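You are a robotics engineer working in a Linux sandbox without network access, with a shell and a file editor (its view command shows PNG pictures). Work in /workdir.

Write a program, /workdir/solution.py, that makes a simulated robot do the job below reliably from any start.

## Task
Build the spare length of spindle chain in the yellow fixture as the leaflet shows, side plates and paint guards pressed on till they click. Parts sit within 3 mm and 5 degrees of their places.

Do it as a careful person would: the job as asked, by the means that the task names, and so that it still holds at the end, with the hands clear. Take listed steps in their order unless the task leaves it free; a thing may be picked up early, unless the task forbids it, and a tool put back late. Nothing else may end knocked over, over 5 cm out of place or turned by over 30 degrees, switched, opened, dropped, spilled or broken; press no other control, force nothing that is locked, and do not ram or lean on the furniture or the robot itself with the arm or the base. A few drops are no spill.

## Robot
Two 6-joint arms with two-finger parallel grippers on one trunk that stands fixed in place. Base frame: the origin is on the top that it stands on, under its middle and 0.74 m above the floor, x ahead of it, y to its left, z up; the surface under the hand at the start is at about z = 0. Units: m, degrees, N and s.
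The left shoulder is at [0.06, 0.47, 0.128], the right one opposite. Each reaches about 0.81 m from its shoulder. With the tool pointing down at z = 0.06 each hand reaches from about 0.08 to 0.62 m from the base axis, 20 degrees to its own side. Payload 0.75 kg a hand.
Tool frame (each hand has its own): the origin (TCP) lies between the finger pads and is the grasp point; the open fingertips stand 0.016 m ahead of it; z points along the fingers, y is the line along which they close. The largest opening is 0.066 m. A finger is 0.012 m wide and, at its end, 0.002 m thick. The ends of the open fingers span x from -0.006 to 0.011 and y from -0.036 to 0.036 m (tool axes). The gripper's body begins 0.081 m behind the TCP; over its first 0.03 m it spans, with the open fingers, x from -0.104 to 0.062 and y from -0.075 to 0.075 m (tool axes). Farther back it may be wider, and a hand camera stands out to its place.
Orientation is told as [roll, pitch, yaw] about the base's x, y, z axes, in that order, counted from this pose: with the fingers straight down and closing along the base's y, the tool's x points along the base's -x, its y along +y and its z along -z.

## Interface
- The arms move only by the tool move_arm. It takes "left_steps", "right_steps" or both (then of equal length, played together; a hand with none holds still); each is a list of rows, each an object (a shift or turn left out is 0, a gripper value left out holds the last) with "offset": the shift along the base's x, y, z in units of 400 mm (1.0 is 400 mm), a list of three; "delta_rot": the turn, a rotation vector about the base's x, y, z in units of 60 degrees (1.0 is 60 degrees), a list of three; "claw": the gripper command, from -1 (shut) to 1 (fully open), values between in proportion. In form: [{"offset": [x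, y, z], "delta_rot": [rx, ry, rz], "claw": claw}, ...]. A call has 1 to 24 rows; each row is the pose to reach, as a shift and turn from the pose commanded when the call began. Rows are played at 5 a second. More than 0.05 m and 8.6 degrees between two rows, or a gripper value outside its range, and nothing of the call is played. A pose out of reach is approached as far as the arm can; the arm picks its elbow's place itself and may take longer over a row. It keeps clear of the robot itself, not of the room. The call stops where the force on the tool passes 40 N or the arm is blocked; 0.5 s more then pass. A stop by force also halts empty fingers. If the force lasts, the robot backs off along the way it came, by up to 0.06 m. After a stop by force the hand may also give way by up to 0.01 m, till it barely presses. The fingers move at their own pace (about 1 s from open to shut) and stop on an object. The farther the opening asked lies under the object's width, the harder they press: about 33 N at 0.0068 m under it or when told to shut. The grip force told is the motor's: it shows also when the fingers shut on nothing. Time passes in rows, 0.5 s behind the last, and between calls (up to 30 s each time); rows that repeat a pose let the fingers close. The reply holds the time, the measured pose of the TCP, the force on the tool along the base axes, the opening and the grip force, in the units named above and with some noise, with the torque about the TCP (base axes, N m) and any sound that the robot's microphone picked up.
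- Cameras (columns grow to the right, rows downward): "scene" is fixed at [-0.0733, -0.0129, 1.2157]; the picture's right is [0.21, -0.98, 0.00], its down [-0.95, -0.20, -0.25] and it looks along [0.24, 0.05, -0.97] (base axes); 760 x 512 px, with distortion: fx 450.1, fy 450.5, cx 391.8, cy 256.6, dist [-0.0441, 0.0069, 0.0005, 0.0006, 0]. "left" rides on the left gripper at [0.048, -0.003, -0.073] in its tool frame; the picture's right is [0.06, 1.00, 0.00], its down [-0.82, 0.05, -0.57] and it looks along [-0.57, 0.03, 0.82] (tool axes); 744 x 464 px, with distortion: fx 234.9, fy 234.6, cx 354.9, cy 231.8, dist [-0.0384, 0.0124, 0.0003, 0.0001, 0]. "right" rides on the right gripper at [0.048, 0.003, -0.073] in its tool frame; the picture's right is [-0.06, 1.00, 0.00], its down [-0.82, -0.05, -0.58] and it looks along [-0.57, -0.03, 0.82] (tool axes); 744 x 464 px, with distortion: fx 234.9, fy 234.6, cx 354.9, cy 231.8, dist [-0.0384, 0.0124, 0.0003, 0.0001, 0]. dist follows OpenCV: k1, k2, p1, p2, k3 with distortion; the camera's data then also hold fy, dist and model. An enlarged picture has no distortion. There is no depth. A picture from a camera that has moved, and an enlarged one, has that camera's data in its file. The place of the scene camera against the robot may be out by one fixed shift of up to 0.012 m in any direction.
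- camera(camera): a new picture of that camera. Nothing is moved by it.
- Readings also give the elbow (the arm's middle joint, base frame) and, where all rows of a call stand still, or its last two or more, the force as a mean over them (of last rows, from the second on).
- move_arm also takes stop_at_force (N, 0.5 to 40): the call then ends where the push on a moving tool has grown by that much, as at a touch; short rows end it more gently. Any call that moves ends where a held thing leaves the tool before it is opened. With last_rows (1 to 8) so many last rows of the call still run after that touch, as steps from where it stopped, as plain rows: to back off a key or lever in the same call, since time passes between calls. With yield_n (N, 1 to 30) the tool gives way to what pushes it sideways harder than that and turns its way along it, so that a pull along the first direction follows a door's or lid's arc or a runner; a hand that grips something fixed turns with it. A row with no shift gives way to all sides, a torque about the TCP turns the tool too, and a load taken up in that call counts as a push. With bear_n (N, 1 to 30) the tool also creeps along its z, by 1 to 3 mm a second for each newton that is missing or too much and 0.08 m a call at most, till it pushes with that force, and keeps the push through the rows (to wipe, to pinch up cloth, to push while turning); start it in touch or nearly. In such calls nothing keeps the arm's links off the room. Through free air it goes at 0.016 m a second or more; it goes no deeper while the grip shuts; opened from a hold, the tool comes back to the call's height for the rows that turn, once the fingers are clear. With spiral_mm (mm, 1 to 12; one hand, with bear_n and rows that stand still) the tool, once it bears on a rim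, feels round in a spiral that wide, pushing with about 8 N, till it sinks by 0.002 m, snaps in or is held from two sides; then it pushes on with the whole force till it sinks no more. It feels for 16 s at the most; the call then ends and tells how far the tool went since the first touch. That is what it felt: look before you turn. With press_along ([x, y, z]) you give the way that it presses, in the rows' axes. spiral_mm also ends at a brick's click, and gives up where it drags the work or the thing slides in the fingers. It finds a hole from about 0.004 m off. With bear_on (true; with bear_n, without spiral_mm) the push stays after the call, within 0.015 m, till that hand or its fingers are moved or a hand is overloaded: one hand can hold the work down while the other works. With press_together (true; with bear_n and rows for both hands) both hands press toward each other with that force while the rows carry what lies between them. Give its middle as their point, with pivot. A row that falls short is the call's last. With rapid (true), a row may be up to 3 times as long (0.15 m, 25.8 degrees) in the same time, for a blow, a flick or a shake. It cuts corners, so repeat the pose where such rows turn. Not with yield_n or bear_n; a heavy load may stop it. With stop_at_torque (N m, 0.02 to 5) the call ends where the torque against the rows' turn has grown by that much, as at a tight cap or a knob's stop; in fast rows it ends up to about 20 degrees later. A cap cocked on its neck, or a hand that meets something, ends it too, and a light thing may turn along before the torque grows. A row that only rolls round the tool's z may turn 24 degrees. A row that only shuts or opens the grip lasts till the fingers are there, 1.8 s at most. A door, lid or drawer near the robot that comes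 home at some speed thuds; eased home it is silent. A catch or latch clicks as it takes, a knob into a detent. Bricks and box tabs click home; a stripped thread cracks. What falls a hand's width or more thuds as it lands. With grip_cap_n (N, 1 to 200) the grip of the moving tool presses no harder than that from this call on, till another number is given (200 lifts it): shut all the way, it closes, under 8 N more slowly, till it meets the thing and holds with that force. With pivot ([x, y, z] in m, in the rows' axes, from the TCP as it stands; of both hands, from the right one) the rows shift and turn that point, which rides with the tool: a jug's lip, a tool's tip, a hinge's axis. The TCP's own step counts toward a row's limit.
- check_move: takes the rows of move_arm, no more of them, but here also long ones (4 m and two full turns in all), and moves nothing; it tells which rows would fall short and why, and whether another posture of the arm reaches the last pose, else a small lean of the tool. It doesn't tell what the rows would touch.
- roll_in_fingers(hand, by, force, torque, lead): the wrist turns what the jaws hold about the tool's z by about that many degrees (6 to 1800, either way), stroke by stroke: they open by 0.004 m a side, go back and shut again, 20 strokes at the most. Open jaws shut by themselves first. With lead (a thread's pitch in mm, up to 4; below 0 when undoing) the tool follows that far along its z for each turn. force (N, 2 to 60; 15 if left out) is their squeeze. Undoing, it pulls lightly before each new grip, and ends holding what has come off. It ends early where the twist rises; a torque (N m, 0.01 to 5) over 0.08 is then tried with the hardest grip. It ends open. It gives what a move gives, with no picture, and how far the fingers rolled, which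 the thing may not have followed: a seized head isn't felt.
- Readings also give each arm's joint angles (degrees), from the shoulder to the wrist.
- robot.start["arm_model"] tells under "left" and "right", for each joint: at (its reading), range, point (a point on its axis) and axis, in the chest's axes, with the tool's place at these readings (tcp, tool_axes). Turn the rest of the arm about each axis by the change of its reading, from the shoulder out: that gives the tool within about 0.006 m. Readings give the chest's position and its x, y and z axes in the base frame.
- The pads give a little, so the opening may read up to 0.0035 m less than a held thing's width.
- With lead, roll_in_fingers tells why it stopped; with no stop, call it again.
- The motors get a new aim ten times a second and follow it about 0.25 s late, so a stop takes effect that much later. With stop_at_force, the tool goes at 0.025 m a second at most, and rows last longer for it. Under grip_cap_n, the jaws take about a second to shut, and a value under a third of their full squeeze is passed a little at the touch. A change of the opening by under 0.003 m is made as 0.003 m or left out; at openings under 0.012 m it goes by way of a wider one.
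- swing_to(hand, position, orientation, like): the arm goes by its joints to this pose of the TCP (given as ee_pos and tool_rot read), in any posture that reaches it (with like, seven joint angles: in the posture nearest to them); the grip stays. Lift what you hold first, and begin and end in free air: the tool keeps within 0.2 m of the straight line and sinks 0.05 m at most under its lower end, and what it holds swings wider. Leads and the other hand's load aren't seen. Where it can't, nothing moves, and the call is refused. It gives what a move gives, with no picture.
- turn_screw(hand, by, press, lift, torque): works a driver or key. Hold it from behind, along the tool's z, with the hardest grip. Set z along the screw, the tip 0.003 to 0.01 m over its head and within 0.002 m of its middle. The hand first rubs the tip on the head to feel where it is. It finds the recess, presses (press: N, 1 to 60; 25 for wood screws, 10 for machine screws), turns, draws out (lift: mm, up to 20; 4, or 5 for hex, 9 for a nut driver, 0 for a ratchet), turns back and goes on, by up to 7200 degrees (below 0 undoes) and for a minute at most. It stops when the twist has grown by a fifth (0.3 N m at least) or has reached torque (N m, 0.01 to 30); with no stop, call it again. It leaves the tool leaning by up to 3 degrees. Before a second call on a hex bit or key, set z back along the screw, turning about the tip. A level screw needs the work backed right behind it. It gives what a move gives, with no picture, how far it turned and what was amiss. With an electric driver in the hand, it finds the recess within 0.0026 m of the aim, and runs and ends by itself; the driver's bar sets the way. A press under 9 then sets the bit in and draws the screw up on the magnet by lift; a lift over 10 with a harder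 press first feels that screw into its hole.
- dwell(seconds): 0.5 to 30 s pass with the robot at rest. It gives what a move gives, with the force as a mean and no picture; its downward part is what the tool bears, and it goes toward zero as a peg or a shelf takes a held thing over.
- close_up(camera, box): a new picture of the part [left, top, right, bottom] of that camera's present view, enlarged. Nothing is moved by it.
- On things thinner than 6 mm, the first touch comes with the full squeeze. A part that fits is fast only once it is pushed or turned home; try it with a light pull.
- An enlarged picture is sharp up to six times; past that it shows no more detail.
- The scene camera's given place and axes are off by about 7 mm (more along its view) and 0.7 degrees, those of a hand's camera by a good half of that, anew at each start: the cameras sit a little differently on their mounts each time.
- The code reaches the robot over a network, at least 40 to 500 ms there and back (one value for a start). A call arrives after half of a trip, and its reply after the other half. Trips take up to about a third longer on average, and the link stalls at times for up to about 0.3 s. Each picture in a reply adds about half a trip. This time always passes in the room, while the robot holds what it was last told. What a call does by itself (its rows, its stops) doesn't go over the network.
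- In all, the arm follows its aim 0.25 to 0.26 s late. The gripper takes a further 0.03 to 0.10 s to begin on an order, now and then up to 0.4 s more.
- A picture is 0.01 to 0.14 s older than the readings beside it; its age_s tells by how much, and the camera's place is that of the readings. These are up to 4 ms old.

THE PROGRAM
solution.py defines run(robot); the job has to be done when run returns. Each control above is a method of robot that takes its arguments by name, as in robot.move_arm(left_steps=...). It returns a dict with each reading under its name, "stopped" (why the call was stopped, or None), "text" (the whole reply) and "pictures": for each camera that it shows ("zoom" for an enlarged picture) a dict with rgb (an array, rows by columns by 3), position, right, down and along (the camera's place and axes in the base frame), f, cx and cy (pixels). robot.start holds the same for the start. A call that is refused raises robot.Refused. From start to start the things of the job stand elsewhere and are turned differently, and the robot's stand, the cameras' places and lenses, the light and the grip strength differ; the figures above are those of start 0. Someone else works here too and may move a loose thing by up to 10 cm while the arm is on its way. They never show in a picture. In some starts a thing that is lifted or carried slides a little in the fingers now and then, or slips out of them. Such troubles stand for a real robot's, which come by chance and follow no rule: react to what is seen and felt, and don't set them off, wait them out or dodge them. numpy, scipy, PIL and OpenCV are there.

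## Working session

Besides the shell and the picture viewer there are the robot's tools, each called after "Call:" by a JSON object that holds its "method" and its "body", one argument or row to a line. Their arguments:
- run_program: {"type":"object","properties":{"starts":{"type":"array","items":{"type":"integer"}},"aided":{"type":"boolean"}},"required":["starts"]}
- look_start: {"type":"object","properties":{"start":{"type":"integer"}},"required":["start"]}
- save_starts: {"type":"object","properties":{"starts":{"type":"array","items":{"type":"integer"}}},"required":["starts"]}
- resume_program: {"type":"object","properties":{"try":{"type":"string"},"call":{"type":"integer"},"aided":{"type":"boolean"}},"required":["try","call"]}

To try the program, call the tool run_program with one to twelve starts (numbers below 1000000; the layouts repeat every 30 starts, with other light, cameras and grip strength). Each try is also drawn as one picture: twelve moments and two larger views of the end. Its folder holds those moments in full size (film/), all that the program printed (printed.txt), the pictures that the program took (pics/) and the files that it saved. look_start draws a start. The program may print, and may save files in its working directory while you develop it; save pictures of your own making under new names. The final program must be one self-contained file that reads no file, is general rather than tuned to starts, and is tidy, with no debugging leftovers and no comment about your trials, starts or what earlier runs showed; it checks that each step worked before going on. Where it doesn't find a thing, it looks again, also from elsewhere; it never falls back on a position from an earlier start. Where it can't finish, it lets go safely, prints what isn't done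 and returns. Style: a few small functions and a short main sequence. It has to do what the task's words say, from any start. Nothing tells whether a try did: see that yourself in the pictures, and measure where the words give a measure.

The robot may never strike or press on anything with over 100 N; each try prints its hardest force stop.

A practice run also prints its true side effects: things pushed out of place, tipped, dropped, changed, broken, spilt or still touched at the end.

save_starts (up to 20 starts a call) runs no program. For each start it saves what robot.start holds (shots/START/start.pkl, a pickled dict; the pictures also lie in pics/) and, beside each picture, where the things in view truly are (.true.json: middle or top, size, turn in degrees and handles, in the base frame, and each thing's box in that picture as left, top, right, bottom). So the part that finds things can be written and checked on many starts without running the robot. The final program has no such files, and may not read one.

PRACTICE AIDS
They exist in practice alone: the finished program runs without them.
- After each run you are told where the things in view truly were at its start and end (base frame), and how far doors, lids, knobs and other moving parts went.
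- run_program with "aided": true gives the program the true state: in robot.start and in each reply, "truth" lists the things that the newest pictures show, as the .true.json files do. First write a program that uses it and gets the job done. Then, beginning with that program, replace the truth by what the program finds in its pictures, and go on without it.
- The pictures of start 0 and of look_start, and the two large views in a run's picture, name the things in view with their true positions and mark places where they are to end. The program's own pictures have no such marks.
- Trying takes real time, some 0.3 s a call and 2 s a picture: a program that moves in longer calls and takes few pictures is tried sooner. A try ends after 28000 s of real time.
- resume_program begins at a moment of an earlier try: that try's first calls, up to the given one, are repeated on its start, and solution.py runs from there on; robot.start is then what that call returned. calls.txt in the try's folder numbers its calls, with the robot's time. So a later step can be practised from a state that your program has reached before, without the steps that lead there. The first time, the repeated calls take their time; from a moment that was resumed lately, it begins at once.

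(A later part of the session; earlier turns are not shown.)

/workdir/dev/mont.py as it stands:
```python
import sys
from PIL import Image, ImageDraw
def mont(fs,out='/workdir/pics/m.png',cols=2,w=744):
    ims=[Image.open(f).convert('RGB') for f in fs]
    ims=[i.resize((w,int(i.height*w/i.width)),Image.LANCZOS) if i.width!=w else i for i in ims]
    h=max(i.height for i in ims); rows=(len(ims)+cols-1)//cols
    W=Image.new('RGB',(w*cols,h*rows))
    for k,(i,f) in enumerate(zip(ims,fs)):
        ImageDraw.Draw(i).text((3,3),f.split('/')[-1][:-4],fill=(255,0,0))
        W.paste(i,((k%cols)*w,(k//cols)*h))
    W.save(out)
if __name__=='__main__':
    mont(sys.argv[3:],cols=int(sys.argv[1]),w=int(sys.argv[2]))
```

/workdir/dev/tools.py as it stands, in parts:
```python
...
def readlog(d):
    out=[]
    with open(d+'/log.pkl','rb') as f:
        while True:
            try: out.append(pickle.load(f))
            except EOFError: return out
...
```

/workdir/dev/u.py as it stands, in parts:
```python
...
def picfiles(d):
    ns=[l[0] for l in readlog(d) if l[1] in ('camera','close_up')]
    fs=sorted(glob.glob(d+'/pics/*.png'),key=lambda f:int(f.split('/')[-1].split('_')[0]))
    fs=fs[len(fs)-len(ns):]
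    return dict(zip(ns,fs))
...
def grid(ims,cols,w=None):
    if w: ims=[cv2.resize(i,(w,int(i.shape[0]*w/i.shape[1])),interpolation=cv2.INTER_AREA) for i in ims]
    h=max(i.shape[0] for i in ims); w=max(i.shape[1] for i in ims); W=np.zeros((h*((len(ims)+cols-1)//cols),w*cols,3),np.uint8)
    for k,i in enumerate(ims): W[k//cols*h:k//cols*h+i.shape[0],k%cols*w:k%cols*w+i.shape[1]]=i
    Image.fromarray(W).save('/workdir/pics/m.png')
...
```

```bash
cd /workdir; for k in 2 12 9; do echo == $k; grep "PLAN\|SPIRAL\|RETRY\|placed\|bear\|entered\|TROUBLE" runs/016_start$k/notes.txt | sed -e 's/^\([0-9]*\) [0-9]*s/\1/' -e 's/the commanded pose is now the measured one//' -e 's/stopped in row [0-9]* ([a-z]* hand)//' -e 's/the [a-z]* tool went since the first touch://' | awk '/PLAN/{printf "\n"} {printf "%s | ", $0}' | sed -e 's/off=//g' -e 's/txt=//g' | cut -c1-900; done
```

```text
== 2

28 PLAN pin link 0 left 0 0.74 | 46 entered [-1.4 -0.2 3.0 0.1 -0.1 0.2] F=[-0.1 0.4 8.7] | 48 SPIRAL [0.9 0.8 0.1 0.6 -0.6 -0.5] F=[0.4 -1.1 0.2] [' [0.0009, -0.002, -0.0034]', ': it sank and bears again, or is held from two sides; '] | 53 placed 0.69 0.60 [0.5 0.4 1.3 -0.2 0.1 -0.5] | 
53 PLAN pin link -70 left 4 1.62 | 66 entered [-1.6 -0.6 3.0 -0.2 0.5 0.1] F=[-0.8 -1.7 6.3] | 68 SPIRAL [0.1 0.6 1.3 -1.1 0.9 0.0] F=[0.4 1.3 -2.3] [' [-0.0013, 0.0024, -0.0019]', ': it sank and bears again, or is held from two sides; '] | 73 placed 0.71 0.71 [0.3 0.5 1.1 -0.3 -0.4 0.0] | 
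73 PLAN pin link 70 left 0 0.71 | 86 entered [0.4 0.4 -0.6 0.1 -0.0 0.1] F=[0.3 0.0 1.2] | 90 placed 0.65 0.64 [0.5 0.3 0.9 -0.1 0.1 0.0] | 
90 PLAN roller link -35 right 0 0.30 | 108 entered [0.4 -0.6 35.5 0.3 -0.2 0.3] F=[0.9 -0.1 0.5] | 113 placed 0.64 0.60 [0.0 0.6 1.0 2.5 0.2 0.1] | 
113 PLAN roller link 35 left 0 0.32 | 129 entered [0.0 -0.5 37.1 0.3 -0.3 -0.2] F=[0.2 -0.1 0.5] | 134 placed 0.65 0.56 [-0.1 0.9 0.9 2.0 1.0 -0.0] | 
134 PLAN roller link -105 left 3 1.03 | 151 entered [2.1 -1.6 41.3 0.4 -0.6 -0.1] F=[1.1 -3.0 8.4] | 153 SPIRAL [1.4 0.5 -1.4 1.2 0.8 -0.0] F=[1.2 -1.4 5.0] [' [0.0022, 0.0002, -0.0427]', ': it sank and bears again, or is held from two sides; '] | 159 placed 0.63 0.61 [0.3 -0.9 -0.3 -3.3 0.3 -0.2] | 
159 PLAN roller link 105 left 0 0.36 | 176 entered [1.3 -1.1 37.3 0.0 -0.2 -0.1] F=[-0.1 -0.5 1.8] | 181 placed 0.69 0.59 [0.4 0.8 0.1 2.6 -0.9 -0.4] | 
181 PLAN side plate 0 right 0 0.85 | 199 entered [0.1 -0.0 19.6 -0.0 0.2 -0.1] F=[0.4 2.1 1.7] | 202 bear 8 [2.0 -0.7 -0.9 0.1 0.5 -0.7] F=[0.0 -0.9 12.0] [] | 203 bear 14 [2.9 -0.9 -1.1 0.1 0.3 -0.6] F=[-1.4 -2.6 14.0] [] | 204 bear 20 [2.7 -0.9 -2.3 -0.0 0.1 -0.6] F=[-3.5 -7.5 20.6] ['heard: snap'] | 205 bear 26 [3.7 -0.2 -6.2 -0.0 -0.4 -0.5] F=[-3.9 -10.7 27.6] [] | 206 bear 30 [3.7 -0.3 -6.3 -0.0 -0.4 -0.6] F=[-4.3 -11.7 31.2] [] | 211 placed 0.57 0.64 [0.6 -0.2 -0.1 -0.4 0.9 -0.3] | 
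211 PLAN side plate -70 right 0 0.83 | 228 entered [0.2 0.6 16.9 -0.0 -0.1 -0.3] F=[0.4 0.0 0.6] | 233 placed 0.52 0.59 [0.6 -0.5 0.3 -0.4 0.5 -0.7] | 236 tipbear 8 [-1.1 -0.4 0.5 0.0 -0.3 -0.0] F=[-1.0 -1.0 9.5] [] | 237 tipbear 14 [-1.2 -0.6 0.6 0.0 -0.4 -0.2] F=[-1.7 -2.5 14.8] [] | 238 tipbear 20 [-1.2 -0.7 0.9 0.2 -0.6 -0.2] F=[-3.1 -5.5 19.8] [] | 239 tipbear 26 [-1.0 -0.4 1.7 0.3 -0.8 -0.2] F=[-4.2 -8.3 27.3] ['heard: snap'] | 240 tipbear 30 [-1.1 -0.5 1.7 0.3 -0.8 -0.2] F=[-4.6 -10.6 31.3] [] | 244 placed 0.51 0.57 [0.5 -0.2 -0.4 -0.2 0.9 0.3] | 
244 PLAN side plate 70 right 0 1.13 | 261 entered [0.8 0.2 15.5 0.1 0.2 -0.1] F=[2.3 3.7 1.6] | 264 bear 8 [1.3 0.1 0.3 0.0 0.3 -0.5] F=[0.8 0.5 8.0] [] | 265 bear 14 [1.4 -0.1 0.1 -0.1 -0.0 -0.4] F=[-0.1 -1.8 13.9] [] | 266 bear 20 [1.4 -0.2 -0.1 -0.4 -0.7 -0.5] F=[-1.7 -4.6 18.7] [] | 267 bear 26 [3.2 -0.1 -9.6 -0.4 -1.1 -0.5] F=[-3.3 -8.7 25.8] ['heard: snap'] | 268 bear 30 [3.3 0.0 -9.7 -0.4 -1.2 -0.5] F=[-3.9 -11.1 31.2] [] | 273 placed 0.57 0.55 [0.3 -0.0 0.2 -0.6 0.3 -0.3] | 
273 PLAN silver spindle -52.50 right 0 0.04 | 290 entered [0.7 0.5 14.2 -0.2 -0.3 0.1] F=[1.2 1.0 -0.1] | 295 placed 0.68 0.51 [0.7 -0.1 -0.6 0.1 -1.0 0.1] | 
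295 PLAN silver spindle 52.50 right 0 0.06 | 312 entered [-0.9 -0.3 14.5 0.2 -0.1 -0.1] F=[-0.2 0.0 -0.4] | 317 placed 0.73 0.51 [-1.1 -0.1 0.8 -0.3 -0.6 0.1] | 
317 PLAN black spindle -17.50 left 3 0.25 | 332 entered [0.1 -0.6 15.9 -0.4 -0.1 -0.2] F=[0.4 0.2 0.6] | 337 placed 0.62 0.80 [0.7 -0.5 -1.3 0.3 -1.0 0.0] | 
337 PLAN black spindle 17.50 right 1 0.32 | 351 entered [0.5 -0.4 14.7 -0.2 0.1 0.2] F=[1.3 0.4 -0.7] | 356 placed 0.61 0.75 [-0.4 -0.6 -0.1 0.1 -0.1 0.1] | 
356 PLAN black spindle -87.50 right 0 0.04 | 373 entered [0.0 -0.3 15.9 -0.0 -0.1 -0.1] F=[-0.2 0.4 -0.6] | 378 placed 0.50 0.77 [0.8 -0.5 -1.4 -0.6 -0.8 -0.4] | 
378 PLAN black spindle 87.50 left 3 0.30 | 396 entered [0.1 0.6 14.8 0.0 -0.0 -0.0] F=[-0.9 -0.1 0.3] | 401 placed 0.49 0.84 [0.7 0.1 -1.0 0.2 -0.3 -0.1] | 
401 PLAN paint guard -17.50 right 4 1.92 | 419 entered [2.8 0.5 15.5 0.7 -1.3 -0.1] F=[-0.3 0.5 6.6] | 421 SPIRAL [2.0 -4.4 16.4 -0.3 -0.7 0.8] F=[-0.7 0.3 5.8] [' [-0.0001, -0.0047, 0.0]'] | 422 RETRY | 429 entered [-0.2 -0.0 9.4 0.1 -0.1 -0.1] F=[-0.9 0.6 1.2] | 432 bear 8 [0.8 1.0 1.1 -0.7 -0.5 0.3] F=[-1.4 0.2 8.5] [] | 433 bear 14 [2.0 2.7 0.8 0.1 -1.3 0.4] F=[-1.0 -0.1 14.5] [] | 434 bear 20 [3.8 4.2 0.1 0.8 -2.4 0.6] F=[-1.8 -1.1 20.2] [] | 435 bear 26 [6.6 5.5 -1.2 1.5 -3.2 0.6] F=[-0.3 -3.2 25.8] [] | 436 bear 30 [12.4 4.5 -4.9 1.8 -3.9 0.2] F=[0.8 -2.3 28.7] ['heard: snap'] | 441 placed 0.60 0.16 [-2.5 -3.2 0.7 -0.9 -0.2 -0.6] | 
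441 PLAN paint guard 17.50 left 6 2.63 | 455 entered [0.4 -1.3 18.8 -0.5 -1.2 -0.4] F=[0.2 2.2 7.6] | 457 SPIRAL [4.8 -3.5 17.8 0.2 0.7 -1.6] F=[-0.1 -0.6 5.5] [' [0.0035, -0.0016, 0.0001]'] | 458 RETRY | 468 entered [-0.2 -1.6 19.9 -1.5 -1.3 -0.2] F=[0.2 0.2 12.6] | 470 SPIRAL [2.3 -3.0 19.2 0.4 -0.2 -1.8] F=[0.3 -0.1 4.2] [' [0.0024, -0.0011, 0.0004]'] | 471 RETRY | 481 entered [0.6 -2.2 19.6 -1.0 -1.3 -0.5] F=[-1.3 -0.8 16.3] | 483 SPIRAL [1.5 -4.2 19.3 1.5 -1.3 -0.5] F=[0.1 -1.5 6.0] [' [0.0024, -0.0021, 0.0007]'] | 484 RETRY | 494 entered [1.0 -2.2 19.5 -1.0 -0.9 -0.5] F=[-0.5 -0.8 17.5] | 496 SPIRAL [3.2 -3.4 19.7 1.3 0.6 -0.8] F=[0.1 -0.2 5.8] [' [0.0031, -0.002, 0.0006]'] | 497 RETRY | 507 entered [0.8 -0.7 19.2 -1.0 -1.1 -0.5] F=[0.4 -1.1 20.5] | 509 SPIRAL [2.4 -2.3 19.0 2.1 0.5 -1.1] F=[0.6 0.7 5.8] [' [0.0028, -0.0019, 0.0009]'] | 510 RETRY | 512 TROUBLE not in | 
== 12

28 PLAN pin link 0 left 0 0.74 | 46 entered [1.0 0.5 2.4 0.1 -0.3 -0.2] F=[0.9 1.2 1.7] | 48 SPIRAL [0.0 2.0 -1.2 1.7 -1.9 -1.7] F=[-2.1 -3.1 0.8] [' [0.0005, 0.0014, -0.0006]'] | 53 placed 0.83 0.64 [-0.4 0.3 1.0 -0.2 0.0 0.3] | 
53 PLAN pin link -70 left 2 1.19 | 70 entered [-0.3 0.7 -0.8 0.0 0.1 -0.5] F=[0.2 0.0 -0.4] | 74 placed 0.69 0.73 [0.4 -0.4 1.0 -0.8 0.2 -0.1] | 
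74 PLAN pin link 70 left 0 1.01 | 88 entered [0.0 0.1 2.7 -0.1 -0.1 -0.3] F=[-0.8 1.2 9.1] | 90 SPIRAL [-0.2 0.5 1.2 0.5 -2.8 -0.8] F=[-1.4 -1.0 -1.5] [' [0.0, 0.0012, -0.0019]', ': it sank and bears again, or is held from two sides; '] | 95 placed 0.65 0.63 [-0.3 -0.3 1.2 0.0 -0.2 -0.9] | 
95 PLAN roller link -35 left 0 0.43 | 109 entered [0.7 -0.2 37.2 0.0 -0.1 -0.0] F=[0.1 -0.5 1.1] | 114 placed 0.64 0.65 [-0.8 -0.7 0.5 -2.8 0.6 -0.2] | 
114 PLAN roller link 35 left 0 0.33 | 127 entered [0.1 0.6 35.8 -0.1 -0.2 0.1] F=[-0.3 -1.4 0.8] | 132 placed 0.67 0.65 [-0.7 -0.9 0.5 -2.9 0.8 -0.1] | 
132 PLAN roller link -105 right 2 0.55 | 151 entered [0.4 -0.5 37.4 0.1 0.1 -0.3] F=[-0.4 0.9 0.1] | 156 placed 0.70 0.62 [-0.5 -0.2 0.2 -0.2 0.0 -0.6] | 
156 PLAN roller link 105 left 0 0.34 | 170 entered [0.2 0.4 37.1 -0.0 0.1 -0.0] F=[1.0 -0.8 1.8] | 175 placed 0.71 0.57 [-0.1 -0.9 -0.3 -2.9 -0.5 0.1] | 
175 PLAN side plate 0 right 0 0.88 | 191 entered [0.6 0.1 18.8 -0.1 -0.3 0.0] F=[0.1 0.0 1.0] | 194 bear 8 [1.0 -0.4 0.4 -0.3 0.3 -0.1] F=[-0.2 -2.2 8.5] [] | 195 bear 14 [1.2 -0.5 0.3 -0.3 0.1 -0.1] F=[-1.5 -4.1 13.7] [] | 196 bear 20 [1.4 -0.8 -0.1 -0.5 -0.2 -0.1] F=[-2.8 -8.9 20.2] [] | 197 bear 26 [2.4 -0.7 -4.5 -0.5 -0.9 -0.1] F=[-4.9 -8.7 24.6] ['heard: snap'] | 198 bear 30 [2.5 -0.5 -7.0 -0.5 -0.9 -0.1] F=[-6.9 -14.2 32.1] [] | 203 placed 0.61 0.67 [0.3 -0.2 -0.2 -0.4 0.4 -0.4] | 
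203 PLAN side plate -70 right 0 0.86 | 220 entered [1.3 1.0 18.8 0.1 0.0 -0.1] F=[0.2 0.1 0.3] | 225 placed 0.52 0.66 [0.4 0.4 0.1 0.0 0.7 -0.4] | 228 tipbear 8 [-0.9 0.4 0.2 0.2 -0.4 -0.2] F=[-0.4 -0.5 9.7] [] | 229 tipbear 14 [-1.0 0.0 0.3 0.2 -0.5 -0.2] F=[-1.5 -2.4 15.2] [] | 230 tipbear 20 [-0.6 -0.1 1.3 0.3 -0.7 -0.1] F=[-3.2 -5.1 19.8] ['heard: snap'] | 231 tipbear 26 [-0.7 -0.2 1.3 0.4 -0.9 -0.1] F=[-6.0 -8.7 26.5] [] | 232 tipbear 30 [-0.7 -0.3 1.3 0.5 -1.1 -0.1] F=[-5.9 -9.1 29.6] [] | 236 placed 0.54 0.70 [0.4 -0.3 -0.5 0.2 1.1 -0.1] | 
236 PLAN side plate 70 right 1 1.27 | 253 entered [0.7 -0.6 18.3 -0.1 -0.1 -0.1] F=[0.0 0.3 2.2] | 256 bear 8 [0.7 -0.6 1.5 -1.0 -0.5 -0.7] F=[-1.4 -3.7 9.0] [] | 257 bear 14 [0.8 -0.7 1.4 -1.1 -0.8 -0.7] F=[-1.2 -4.7 15.1] [] | 258 bear 20 [1.4 -1.0 1.2 -1.3 -1.2 -0.7] F=[-3.0 -10.2 19.7] [] | 259 bear 26 [3.3 -0.7 -4.0 -1.4 -1.9 -0.7] F=[-6.2 -13.1 24.5] ['heard: snap'] | 260 bear 30 [3.7 -0.7 -4.5 -1.4 -2.1 -0.7] F=[-6.1 -16.2 31.2] [] | 265 placed 0.64 0.63 [0.6 -0.2 0.1 0.1 0.6 0.2] | 
265 PLAN silver spindle -52.50 right 0 0.04 | 280 entered [0.4 -0.6 14.8 0.1 -0.1 -0.5] F=[0.0 0.6 0.3] | 285 placed 0.68 0.57 [0.8 0.1 -0.4 0.1 -0.8 -0.1] | 
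285 PLAN silver spindle 52.50 right 0 0.07 | 300 entered [-0.3 -0.5 14.7 0.1 0.0 -0.6] F=[-0.4 0.0 -0.3] | 305 placed 0.76 0.59 [0.3 0.0 0.2 -0.1 -1.4 0.2] | 
305 PLAN black spindle -17.50 left 0 0.16 | 320 entered [0.7 -0.5 15.9 -0.1 0.1 -0.2] F=[0.2 -0.5 -0.1] | 325 placed 0.63 0.83 [-0.3 -1.0 -0.5 0.5 -0.3 0.1] | 
325 PLAN black spindle 17.50 right 1 0.33 | 343 entered [1.1 -0.2 12.3 -0.1 -0.2 0.0] F=[0.7 1.9 0.7] | 348 placed 0.64 0.77 [0.3 -0.2 -0.4 0.1 0.0 -0.1] | 
348 PLAN black spindle -87.50 right 0 0.05 | 364 entered [0.3 0.1 15.7 -0.2 -0.0 -0.0] F=[0.0 1.5 -0.1] | 369 placed 0.53 0.84 [0.3 -0.1 -0.8 -0.4 -0.6 -0.1] | 
369 PLAN black spindle 87.50 left 3 0.21 | 385 entered [0.6 -0.8 14.7 0.1 -0.2 -0.4] F=[0.5 -0.2 -0.2] | 390 placed 0.54 0.86 [0.7 -0.3 -0.8 0.2 -0.0 -0.2] | 
390 PLAN paint guard -17.50 right 7 4.49 | 408 entered [0.3 -0.4 9.1 -0.1 -0.2 -0.2] F=[-0.4 -0.1 0.3] | 411 bear 8 [0.3 1.6 2.4 1.2 -2.4 -0.3] F=[0.3 0.3 8.7] [] | 412 bear 14 [1.1 1.6 1.3 1.6 -3.0 -0.4] F=[-1.1 -2.6 14.5] ['heard: snap'] | 413 bear 20 [1.4 2.2 1.1 2.1 -3.6 -0.4] F=[-1.0 -3.5 20.4] [] | 414 bear 26 [1.5 2.9 0.9 3.3 -4.1 -0.2] F=[-1.5 -5.1 26.4] [] | 415 bear 30 [2.3 3.5 -1.2 4.1 -4.4 -0.3] F=[-1.2 -5.1 29.7] [] | 420 placed 0.62 0.10 [0.7 -1.4 2.3 2.8 0.9 -0.0] | 
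420 PLAN paint guard 17.50 left 0 inf | 
420 PLAN paint guard -87.50 left 0 inf | 
420 PLAN paint guard 87.50 left 0 inf | 
== 9

28 PLAN pin link 0 left 0 0.70 | 42 entered [0.3 0.1 0.6 0.2 0.1 -0.1] F=[-0.7 1.1 7.3] | 46 placed 0.67 0.60 [0.4 0.1 1.5 -0.2 0.1 0.1] | 
46 PLAN pin link -70 left 0 0.75 | 63 entered [0.1 0.7 0.3 -0.2 0.2 0.0] F=[0.4 0.1 4.9] | 67 placed 0.64 0.58 [0.2 0.5 1.0 0.2 0.1 0.2] | 
67 PLAN pin link 70 left 6 2.22 | 80 entered [-0.1 0.0 3.3 -0.1 -0.2 -0.2] F=[1.9 -0.8 10.5] | 82 SPIRAL [-0.6 0.6 1.1 -0.8 -0.8 -0.6] F=[-0.3 -0.5 0.5] [' [0.0005, -0.0007, -0.0027]', ': it sank and bears again, or is held from two sides; '] | 87 placed 0.79 0.72 [0.3 0.4 1.6 0.7 0.1 -0.4] | 
87 PLAN roller link -35 left 0 0.31 | 100 entered [-0.2 -0.2 34.6 -0.0 -0.0 -0.1] F=[0.8 -0.5 0.2] | 105 placed 0.61 0.62 [-0.7 1.0 0.5 2.2 0.5 -0.1] | 
105 PLAN roller link 35 left 0 0.33 | 120 entered [0.0 -0.7 37.1 0.4 -0.2 -0.1] F=[-1.3 -0.9 0.6] | 125 placed 0.61 0.62 [0.0 1.0 0.4 2.3 0.4 -0.1] | 
125 PLAN roller link -105 left 3 0.91 | 138 entered [0.1 0.7 35.7 0.1 0.1 -0.2] F=[0.8 -1.2 0.5] | 143 placed 0.66 0.61 [0.2 -1.1 -0.3 -3.8 -0.0 -0.3] | 
143 PLAN roller link 105 left 4 0.95 | 160 entered [0.6 0.4 36.6 0.1 0.1 -0.1] F=[-0.4 -0.3 0.5] | 165 placed 0.65 0.67 [0.0 0.5 0.3 0.5 -0.6 -0.1] | 
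165 PLAN side plate 0 right 1 1.23 | 181 entered [0.5 0.7 16.2 -0.1 -0.3 -0.5] F=[0.1 -0.1 0.7] | 184 bear 8 [1.4 0.1 0.5 0.2 -1.1 -0.9] F=[-0.2 -0.7 8.8] [] | 185 bear 14 [2.2 -0.2 0.2 0.0 -1.5 -0.8] F=[-1.3 -2.7 14.4] [] | 186 bear 20 [2.5 -0.4 -0.7 -0.2 -2.2 -0.9] F=[-1.9 -7.5 18.0] [] | 187 bear 26 [3.3 -0.1 -12.8 0.1 -2.5 -1.0] F=[-2.7 -10.7 22.3] [] | 188 bear 30 [3.6 -0.2 -13.0 0.0 -2.8 -1.0] F=[-5.7 -15.0 31.4] [] | 193 placed 0.54 0.57 [1.0 -0.2 0.5 -0.4 0.1 0.4] | 
193 PLAN side plate -70 right 0 0.87 | 210 entered [0.2 0.2 19.0 -0.2 0.0 -0.4] F=[0.0 -0.4 0.7] | 215 placed 0.51 0.64 [-0.0 -0.3 -0.2 0.2 0.9 -0.4] | 218 tipbear 8 [-1.6 -0.6 0.2 0.6 -1.1 0.0] F=[1.1 0.3 8.2] [] | 219 tipbear 14 [-1.5 -0.8 0.2 0.8 -1.6 0.0] F=[-1.5 -2.2 13.5] [] | 220 tipbear 20 [-0.9 -0.4 1.2 0.9 -2.0 0.1] F=[-5.2 -8.6 20.0] ['heard: snap'] | 221 tipbear 26 [-0.9 -0.5 1.2 1.0 -2.3 0.2] F=[-6.6 -14.0 27.4] [] | 222 tipbear 30 [-1.0 -0.6 1.2 1.0 -2.4 0.2] F=[-6.4 -16.9 31.4] [] | 226 placed 0.46 0.67 [0.4 -0.3 -0.8 -0.1 1.3 0.4] | 
226 PLAN side plate 70 left 4 1.82 | 241 entered [0.3 0.1 18.2 -0.1 -0.3 -0.1] F=[0.0 0.3 1.0] | 244 bear 8 [-0.3 0.7 0.1 0.3 -0.8 -0.5] F=[-0.7 -1.2 8.4] [] | 245 bear 14 [0.3 0.5 -1.0 0.3 -1.0 -0.4] F=[-2.5 1.5 15.4] ['heard: snap'] | 246 bear 20 [0.5 0.6 -1.1 0.5 -1.2 -0.3] F=[-3.5 2.1 22.2] [] | 247 bear 26 [1.5 0.7 -6.8 0.6 -1.3 -0.4] F=[-3.3 1.3 22.0] [] | 248 bear 30 [1.6 0.7 -6.9 0.8 -1.3 -0.5] F=[-5.8 3.6 31.3] [] | 253 placed 0.53 0.74 [0.2 0.2 0.5 -0.5 0.0 0.2] | 
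253 PLAN silver spindle -52.50 right 0 0.06 | 271 entered [-1.0 -0.9 13.9 -0.1 0.1 -0.1] F=[0.3 1.0 -0.6] | 276 placed 0.67 0.61 [-0.3 -0.8 0.6 -0.5 -1.0 -0.0] | 
276 PLAN silver spindle 52.50 right 4 0.80 | 291 entered [-0.1 0.2 11.6 0.3 0.2 -0.4] F=[0.4 1.2 0.3] | 296 placed 0.71 0.57 [0.9 0.0 1.5 0.1 -1.5 -0.2] | 
296 PLAN black spindle -17.50 left 0 0.11 | 313 entered [0.7 -0.3 14.9 0.2 -0.1 0.0] F=[1.7 -0.7 0.4] | 318 placed 0.63 0.79 [1.1 0.2 -0.1 0.4 -0.1 0.1] | 
318 PLAN black spindle 17.50 left 1 0.45 | 333 entered [0.4 0.6 15.2 -0.1 0.1 -0.5] F=[-0.5 0.2 0.3] | 338 placed 0.68 0.85 [-0.0 -0.1 -0.5 -0.4 -0.2 0.1] | 
338 PLAN black spindle -87.50 right 0 0.10 | 356 entered [6.2 -3.9 27.2 -0.8 -2.0 -0.3] F=[0.6 0.7 21.3] | 358 SPIRAL [-1.6 1.0 25.2 1.8 1.7 1.3] F=[2.0 3.1 8.0] [' [0.001, 0.0007, -0.0015]'] | 359 RETRY | 369 entered [1.5 0.7 21.6 0.1 -0.3 0.1] F=[-0.2 -0.1 11.3] | 371 SPIRAL [4.2 -1.5 19.2 0.5 0.6 -0.6] F=[1.6 1.2 7.8] [' [0.0009, 0.0055, -0.0009]'] | 372 RETRY | 382 entered [-1.1 -2.0 16.3 -0.2 -0.0 -0.1] F=[0.5 0.8 -0.4] | 384 RETRY | 390 entered [0.2 0.4 15.3 -0.1 -0.1 -0.5] F=[0.8 0.2 -0.7] | 392 RETRY | 401 entered [0.7 -1.0 14.4 -0.4 -0.3 -0.1] F=[-0.1 0.2 0.0] | 403 RETRY | 404 TROUBLE not in | 
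```

View /workdir/runs/016_start12/film.png

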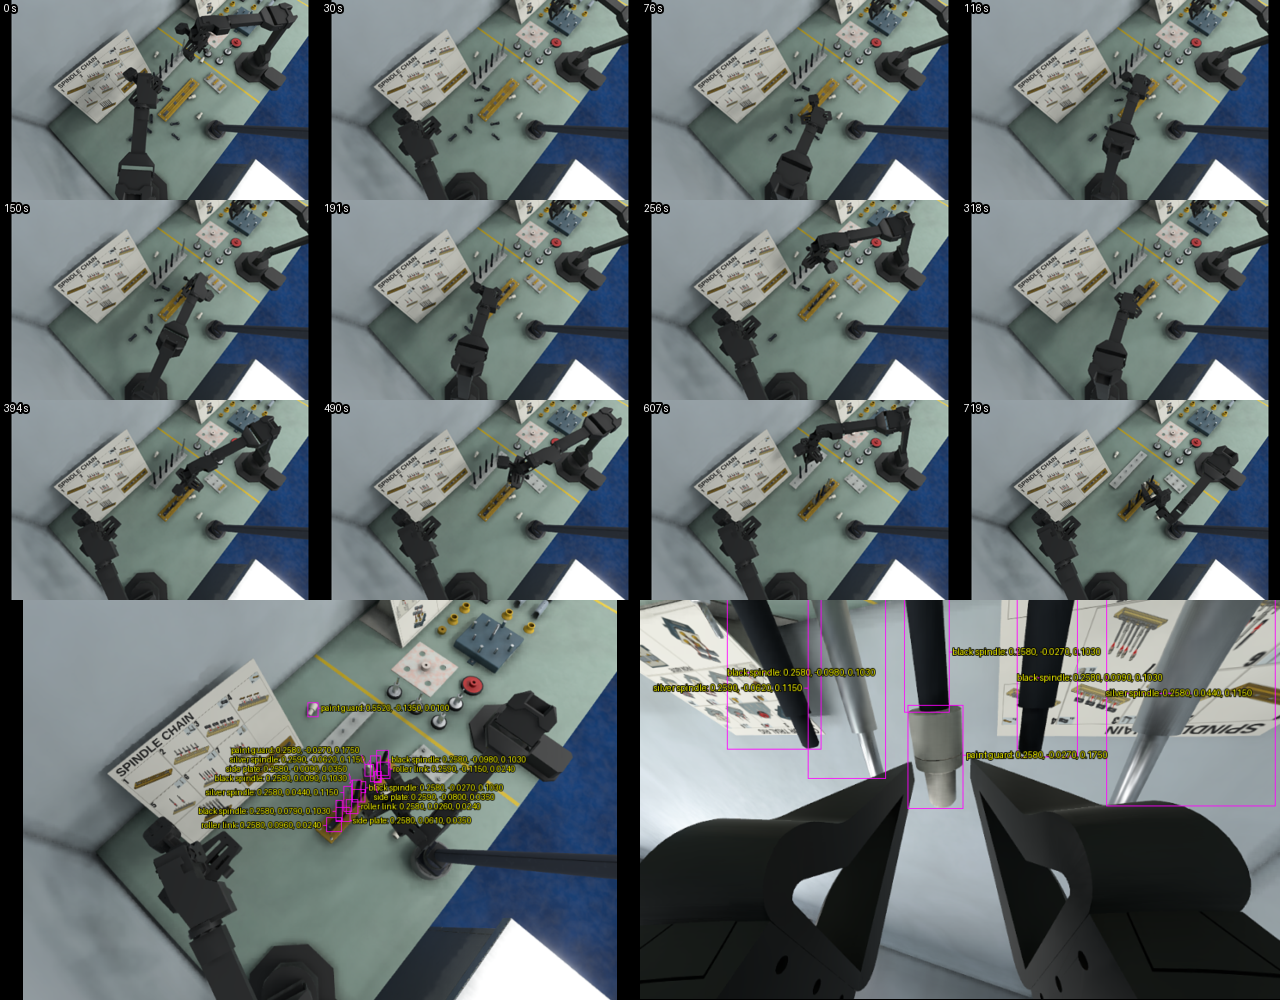

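```bash
cd /workdir
sed -n '/PLAN black spindle -87.50/,$p' runs/016_start9/notes.txt | cut -c1-200 | head -24; echo; sed -n '/PLAN paint guard -17.50/,$p' runs/016_start2/notes.txt | cut -c1-200 | grep -v "bear\|settle" | head -32; ls runs/016_start2/o04*.jpg runs/016_start9/o03[4-9]*.jpg | sed 's/.*\///' | tr '\n' ' '
```

```text
338 598s PLAN black spindle -87.50 right 0 0.10
341 605s take black spindle 0.78 step=[4.3 4.8 0.7 0.2 0.4 -0.3]
343 607s take black spindle 0.79 step=[-0.1 -0.2 -0.0 -0.0 0.3 -0.2]
344 609s at grasp miss=[0.1 -0.3 -0.7 0.0 -0.1 -0.0]
345 610s gripped 10.20 miss=[0.1 0.1 -0.4 -0.1 -0.1 -0.0]
348 614s measure 0.42 0.65 part=[1.3 -0.4 0.5 -0.5 -0.8 0.2] fix=[1.2 1.6 1.0 0.7 0.0 0.0] off=[-1.5 0.8 40.9 -0.1 -0.5 -0.0]
350 616s measure 0.41 0.60 part=[-1.5 0.3 1.6 1.8 -0.7 -0.7] fix=[0.4 0.1 1.1 -0.3 0.2 0.0] off=[2.8 -5.0 27.2 -2.0 -1.1 0.1]
351 619s   settle miss=[1.0 3.9 2.6] q=[1.0 -0.6 -2.5 0.2 -4.6 -0.5]
352 622s   settle miss=[0.7 0.3 2.3] q=[0.1 -3.4 1.3 -1.2 -1.8 0.9]
353 624s   settle miss=[-0.6 3.9 4.6] q=[-0.4 -2.1 -3.5 5.5 -1.5 -4.2]
354 626s   settle miss=[-0.6 2.2 4.4] q=[1.2 -3.6 -1.8 0.7 -0.8 1.7]
355 629s   settle miss=[2.1 0.5 4.3] q=[-0.8 -2.4 -4.0 -1.8 2.4 -0.1]
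355 629s above off=[0.4 -1.9 28.8 -0.3 -0.3 -0.0]
356 631s entered off=[6.2 -3.9 27.2 -0.8 -2.0 -0.3] F=[0.6 0.7 21.3]
357 631s measure 0.50 0.61 part=[-0.6 0.4 -0.1 -1.7 0.8 0.5] fix=[1.1 0.0 0.5 0.1 0.3 -0.1] off=[3.9 -0.0 26.9 0.8 -1.4 -0.2]
358 649s SPIRAL off=[-1.6 1.0 25.2 1.8 1.7 1.3] F=[2.0 3.1 8.0] txt=['the right tool went since the first touch: [0.001, 0.0007, -0.0015]']
359 649s measure 0.46 0.61 part=[0.5 0.2 1.6 1.1 -0.1 -0.4] fix=[-0.1 -0.4 0.3 0.1 0.1 0.0] off=[-1.2 -0.6 23.2 0.5 1.4 1.3]
359 649s RETRY
363 653s measure 0.49 0.54 part=[-0.6 1.6 1.1 0.6 -1.7 -0.4] fix=[-0.8 0.3 -0.0 -0.0 0.2 -0.0] off=[-1.9 -0.2 21.9 -0.4 -0.7 -0.1]
364 656s   settle miss=[2.2 -3.5 -2.5] q=[-3.4 1.9 1.0 -1.2 2.8 2.5]
365 658s   settle miss=[1.3 -2.2 -2.7] q=[-0.9 4.2 -2.7 -2.5 4.7 -1.3]
366 661s   settle miss=[0.2 0.7 -2.3] q=[0.4 2.4 0.7 -0.3 -2.6 0.9]
367 663s   settle miss=[-0.3 -1.5 -2.8] q=[-0.0 -1.2 6.9 -0.6 -4.2 0.3]
368 666s   settle miss=[-0.5 -1.4 -2.9] q=[0.7 3.5 -0.7 -1.7 2.7 0.8]

401 667s PLAN paint guard -17.50 right 4 1.92
404 677s take paint guard 0.58 step=[-0.3 -2.3 2.3 -0.5 0.3 0.0]
406 679s take paint guard 0.42 step=[0.1 0.0 0.2 -0.1 0.6 0.1]
407 681s at grasp miss=[0.8 0.5 -0.2 0.2 -0.0 0.1]
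408 682s gripped 19.40 miss=[0.2 0.7 -0.0 0.1 -0.2 0.1]
411 689s measure 0.11 0.54 part=[0.6 -1.5 1.1 0.4 0.6 0.7] fix=[-3.1 0.9 -1.6 0.4 -0.1 1.1] off=[2.9 -2.2 44.8 -0.1 0.8 -1.9]
413 691s measure 0.10 0.70 part=[0.1 -0.1 -0.2 -0.3 0.1 0.5] fix=[1.0 -0.3 -0.1 0.0 0.1 -0.4] off=[-1.5 1.2 21.3 0.6 0.4 -0.0]
418 704s above off=[-0.2 -0.4 20.5 0.2 0.2 -0.1]
419 706s entered off=[2.8 0.5 15.5 0.7 -1.3 -0.1] F=[-0.3 0.5 6.6]
420 706s measure 0.17 0.49 part=[-0.7 -0.3 -0.2 0.1 0.7 0.0] fix=[0.7 -0.2 -0.4 0.3 0.2 -1.6] off=[1.8 0.6 16.5 0.4 -0.8 1.4]
421 723s SPIRAL off=[2.0 -4.4 16.4 -0.3 -0.7 0.8] F=[-0.7 0.3 5.8] txt=['the right tool went since the first touch: [-0.0001, -0.0047, 0.0]']
422 723s measure 0.19 0.49 part=[-0.7 0.1 -0.1 0.4 -0.1 -0.6] fix=[1.4 -0.3 0.5 0.1 0.2 -0.2] off=[0.8 -4.2 16.6 -1.1 -1.0 1.0]
422 723s RETRY
426 727s measure 0.12 0.65 part=[-0.5 0.3 0.5 -0.7 1.3 0.8] fix=[-1.8 0.2 0.1 -0.4 -0.1 1.4] off=[2.3 0.4 20.8 1.2 1.0 -1.5]
428 732s above off=[-0.4 0.1 17.7 0.1 -0.0 0.0]
429 734s entered off=[-0.2 -0.0 9.4 0.1 -0.1 -0.1] F=[-0.9 0.6 1.2]
430 736s down off=[0.8 0.7 2.4 0.7 -0.6 -0.0] F=[-0.5 0.6 5.0] txt=[]
431 736s measure 0.20 0.56 part=[0.9 -0.1 0.4 0.8 0.8 -1.4] fix=[0.4 -0.4 0.1 0.0 -0.0 -0.3] off=[0.1 0.4 1.3 -1.0 0.2 0.1]
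437 747s measure 0.12 0.24 part=[0.9 0.1 -0.5 -0.7 -0.1 1.3] fix=[-0.6 -0.2 -0.3 0.1 0.1 -0.1] off=[12.3 5.3 -5.3 3.2 -4.1 0.5]
438 749s open off=[1.4 -1.1 -50.5 -0.0 -0.0 0.2] txt=[]
441 752s placed 0.60 0.16 off=[-2.5 -3.2 0.7 -0.9 -0.2 -0.6]
441 752s PLAN paint guard 17.50 left 6 2.63
444 759s take paint guard 0.62 step=[0.6 -0.5 2.2 0.4 0.1 -0.0]
446 761s take paint guard 0.48 step=[-0.2 0.0 0.3 0.1 0.2 0.0]
447 762s at grasp miss=[0.4 -0.1 0.2 -0.0 -0.1 0.0]
448 764s gripped 19.40 miss=[0.9 0.3 1.1 -0.2 0.1 0.0]
451 770s measure 0.18 0.49 part=[-0.6 -0.7 1.1 0.5 -0.1 -0.9] fix=[1.2 0.0 -2.3 0.2 0.1 0.4] off=[1.6 -0.1 48.5 -1.2 -0.0 -0.8]
453 772s measure 0.12 0.52 part=[-0.8 -0.6 1.5 0.5 -0.2 -1.3] fix=[0.1 -0.3 0.5 -0.2 0.3 0.3] off=[2.0 -0.5 21.2 -1.4 -0.7 -0.5]
454 775s above off=[-0.5 -0.2 19.0 0.0 -0.2 -0.0]
455 777s entered off=[0.4 -1.3 18.8 -0.5 -1.2 -0.4] F=[0.2 2.2 7.6]
456 777s measure 0.15 0.36 part=[0.1 -0.2 1.9 0.1 1.9 0.4] fix=[0.5 -0.0 0.2 -0.2 0.1 0.5] off=[1.2 -1.5 17.8 0.1 0.6 -0.9]
457 794s SPIRAL off=[4.8 -3.5 17.8 0.2 0.7 -1.6] F=[-0.1 -0.6 5.5] txt=['the left tool went since the first touch: [0.0035, -0.0016, 0.0001]']
o0401.jpg o0404.jpg o0406.jpg o0411.jpg o0413.jpg o0420.jpg o0422.jpg o0426.jpg o0431.jpg o0437.jpg o0441.jpg o0444.jpg o0446.jpg o0451.jpg o0453.jpg o0456.jpg o0458.jpg o0462.jpg o0469.jpg o0471.jpg o0475.jpg o0482.jpg o0484.jpg o0488.jpg o0495.jpg o0497.jpg o0341.jpg o0343.jpg o0348.jpg o0350.jpg o0357.jpg o0359.jpg o0363.jpg o0370.jpg o0372.jpg o0376.jpg o0384.jpg o0387.jpg o0392.jpg o0395.jpg 
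```

```bash
cd /workdir && rm -f pics/m.png; python3 dev/mont.py 3 560 runs/016_start9/o03{48,50,57}.jpg runs/016_start2/o04{04,06,11,13,31,41,51,53,56}.jpg
```

```text
(no output)
```

View /workdir/pics/m.png

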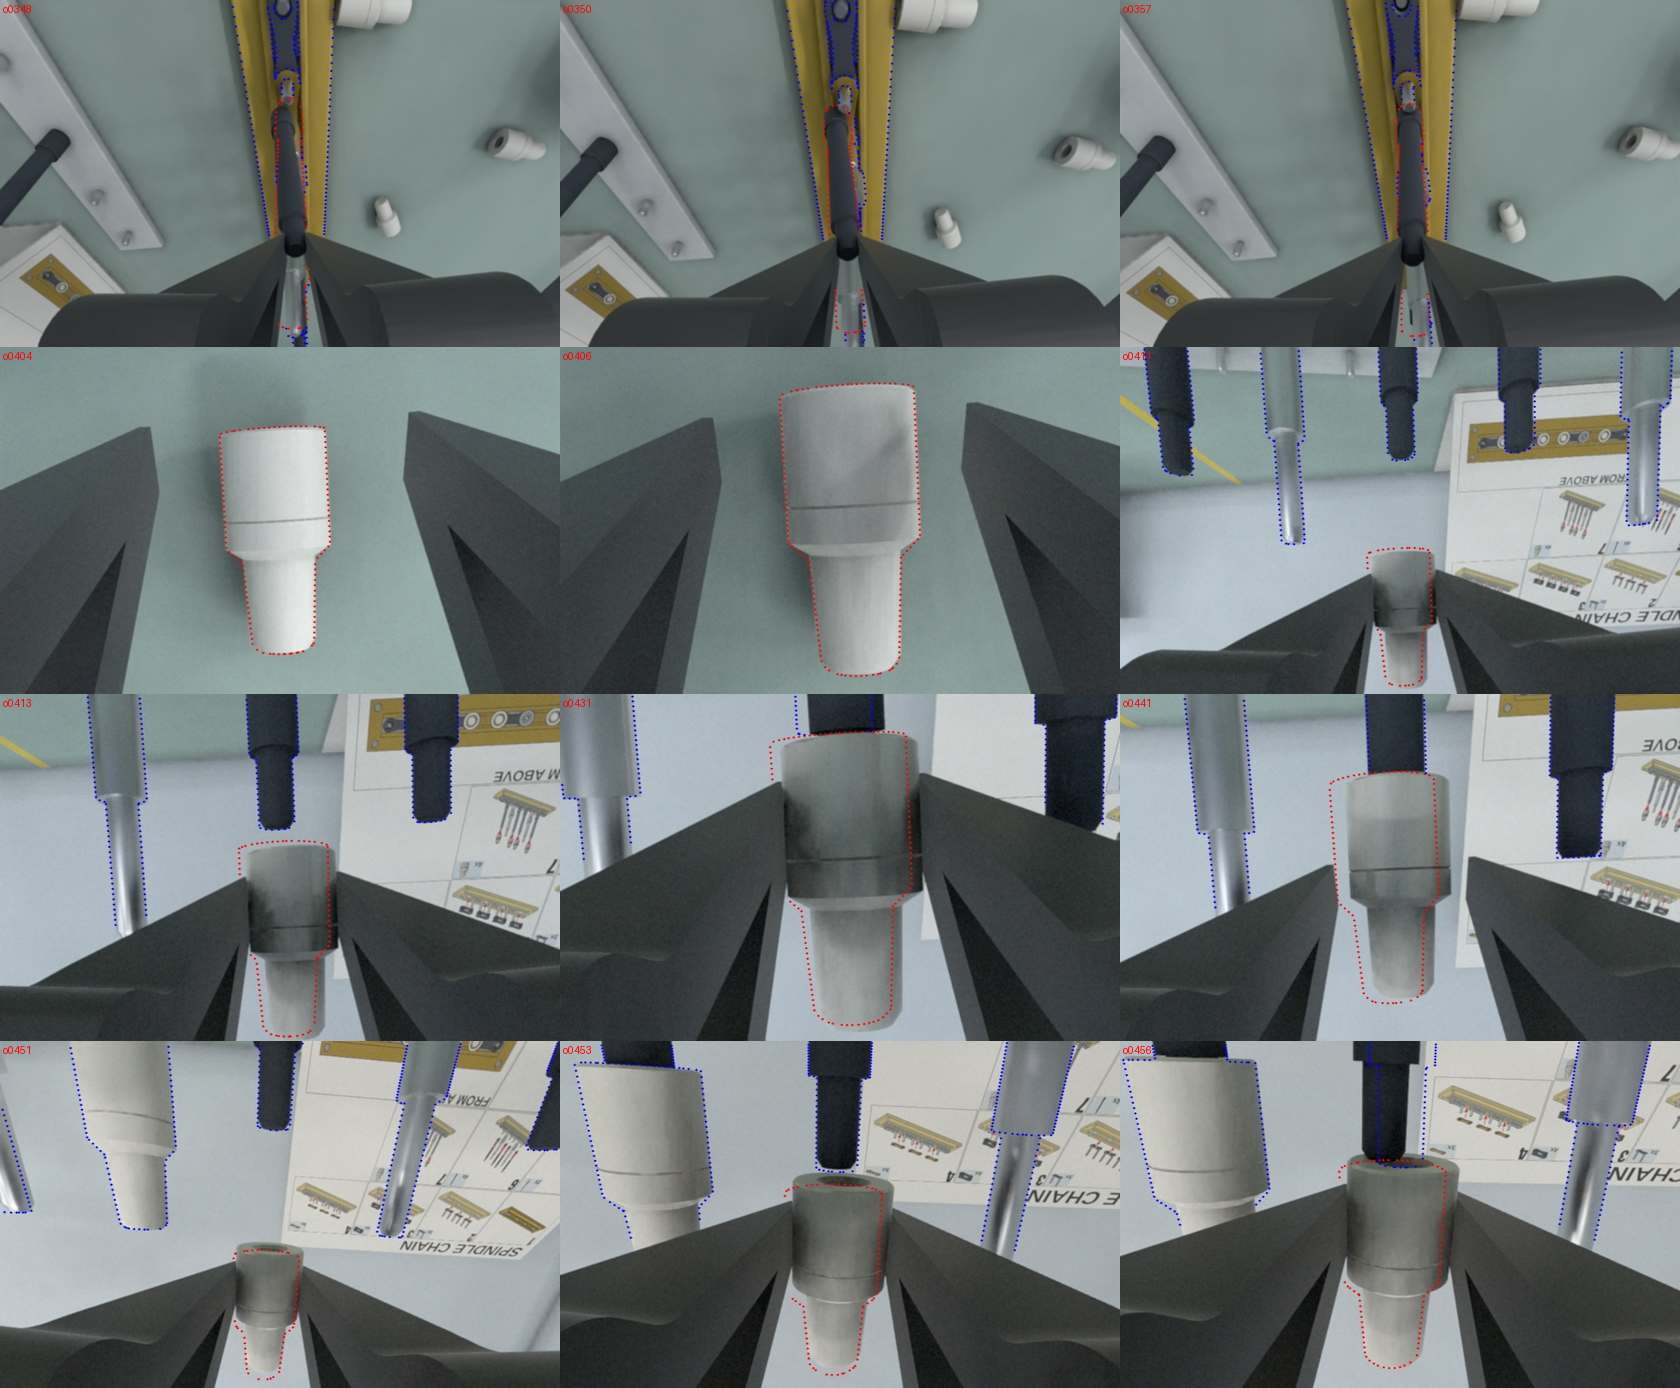

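```bash
cd /workdir && rm -f pics/m.png; python3 - <<'E'
import sys; sys.path[:0]=['/workdir','/workdir/dev']
from u import *
d='/workdir/runs/016_start9'; P=picfiles(d)
for l in readlog(d):
    if 344<=l[0]<=404 and l[1]=='move_arm': r=l[3]; print(l[0],r['right_finger_gap'],r['right_ee_pos'],r['right_tool_rot'],r['right_ft_force'],r['stopped']) if l[0]<360 or l[0]>398 else 0
grid([(255*(np.array(Image.open(P[n]).convert('RGB'))/255)**.6).astype(np.uint8) for n in (343,348,363,403)],2)
E
```

```text
344 0.0251 [0.4435, -0.0139, 0.1242] [-1.0, -19.8, 47.6] [0.9, -0.1, 0.7] None
345 0.0102 [0.4433, -0.0136, 0.124] [-0.9, -19.8, 47.6] [-0.3, -0.4, 4.8] None
346 0.0068 [0.4431, -0.0143, 0.1669] [-0.9, -19.4, 47.5] [-3.3, -3.6, -3.7] None
347 0.0068 [0.259, -0.0002, 0.1923] [-1.2, -19.4, 90.9] [1.7, 3.6, -0.5] None
349 0.0068 [0.2601, 0.0019, 0.1805] [-1.5, -19.1, 91.1] [0.8, 0.3, 3.3] None
351 0.0068 [0.2593, 0.0037, 0.1804] [0.3, -18.7, 90.5] [1.0, 2.0, 8.4] None
352 0.0068 [0.2592, 0.0009, 0.1802] [0.4, -18.3, 90.3] [0.4, -0.1, 6.9] None
353 0.0068 [0.2585, 0.0033, 0.1824] [0.7, -18.9, 90.6] [0.6, 2.3, 10.4] None
354 0.0068 [0.2581, 0.0023, 0.1823] [0.5, -18.6, 90.3] [0.1, 2.6, 12.6] None
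355 0.0068 [0.2604, 0.0011, 0.1822] [0.3, -18.3, 90.4] [0.5, 1.2, 14.7] None
356 0.0068 [0.2615, 0.0035, 0.1804] [-0.2, -20.0, 90.3] [0.6, 0.7, 21.3] None
358 0.0068 [0.2625, 0.0042, 0.1787] [0.9, -16.9, 91.4] [2.0, 3.1, 8.0] None
399 0.0068 [0.2571, 0.0018, 0.1857] [-1.8, -17.1, 91.7] [-1.3, -0.5, -1.4] None
400 0.0068 [0.2577, 0.0023, 0.1918] [-2.4, -17.8, 91.5] [-0.7, 1.1, 0.2] None
401 0.0068 [0.2579, 0.0025, 0.178] [-2.5, -17.7, 91.7] [-0.1, 0.2, 0.0] None
402 0.0068 [0.2585, 0.0073, 0.1762] [-3.2, -20.0, 91.9] [-1.0, 0.4, 13.8] None
404 0.0068 [0.2589, 0.0063, 0.1911] [-3.2, -19.8, 91.6] [0.7, -0.7, -2.5] None
```

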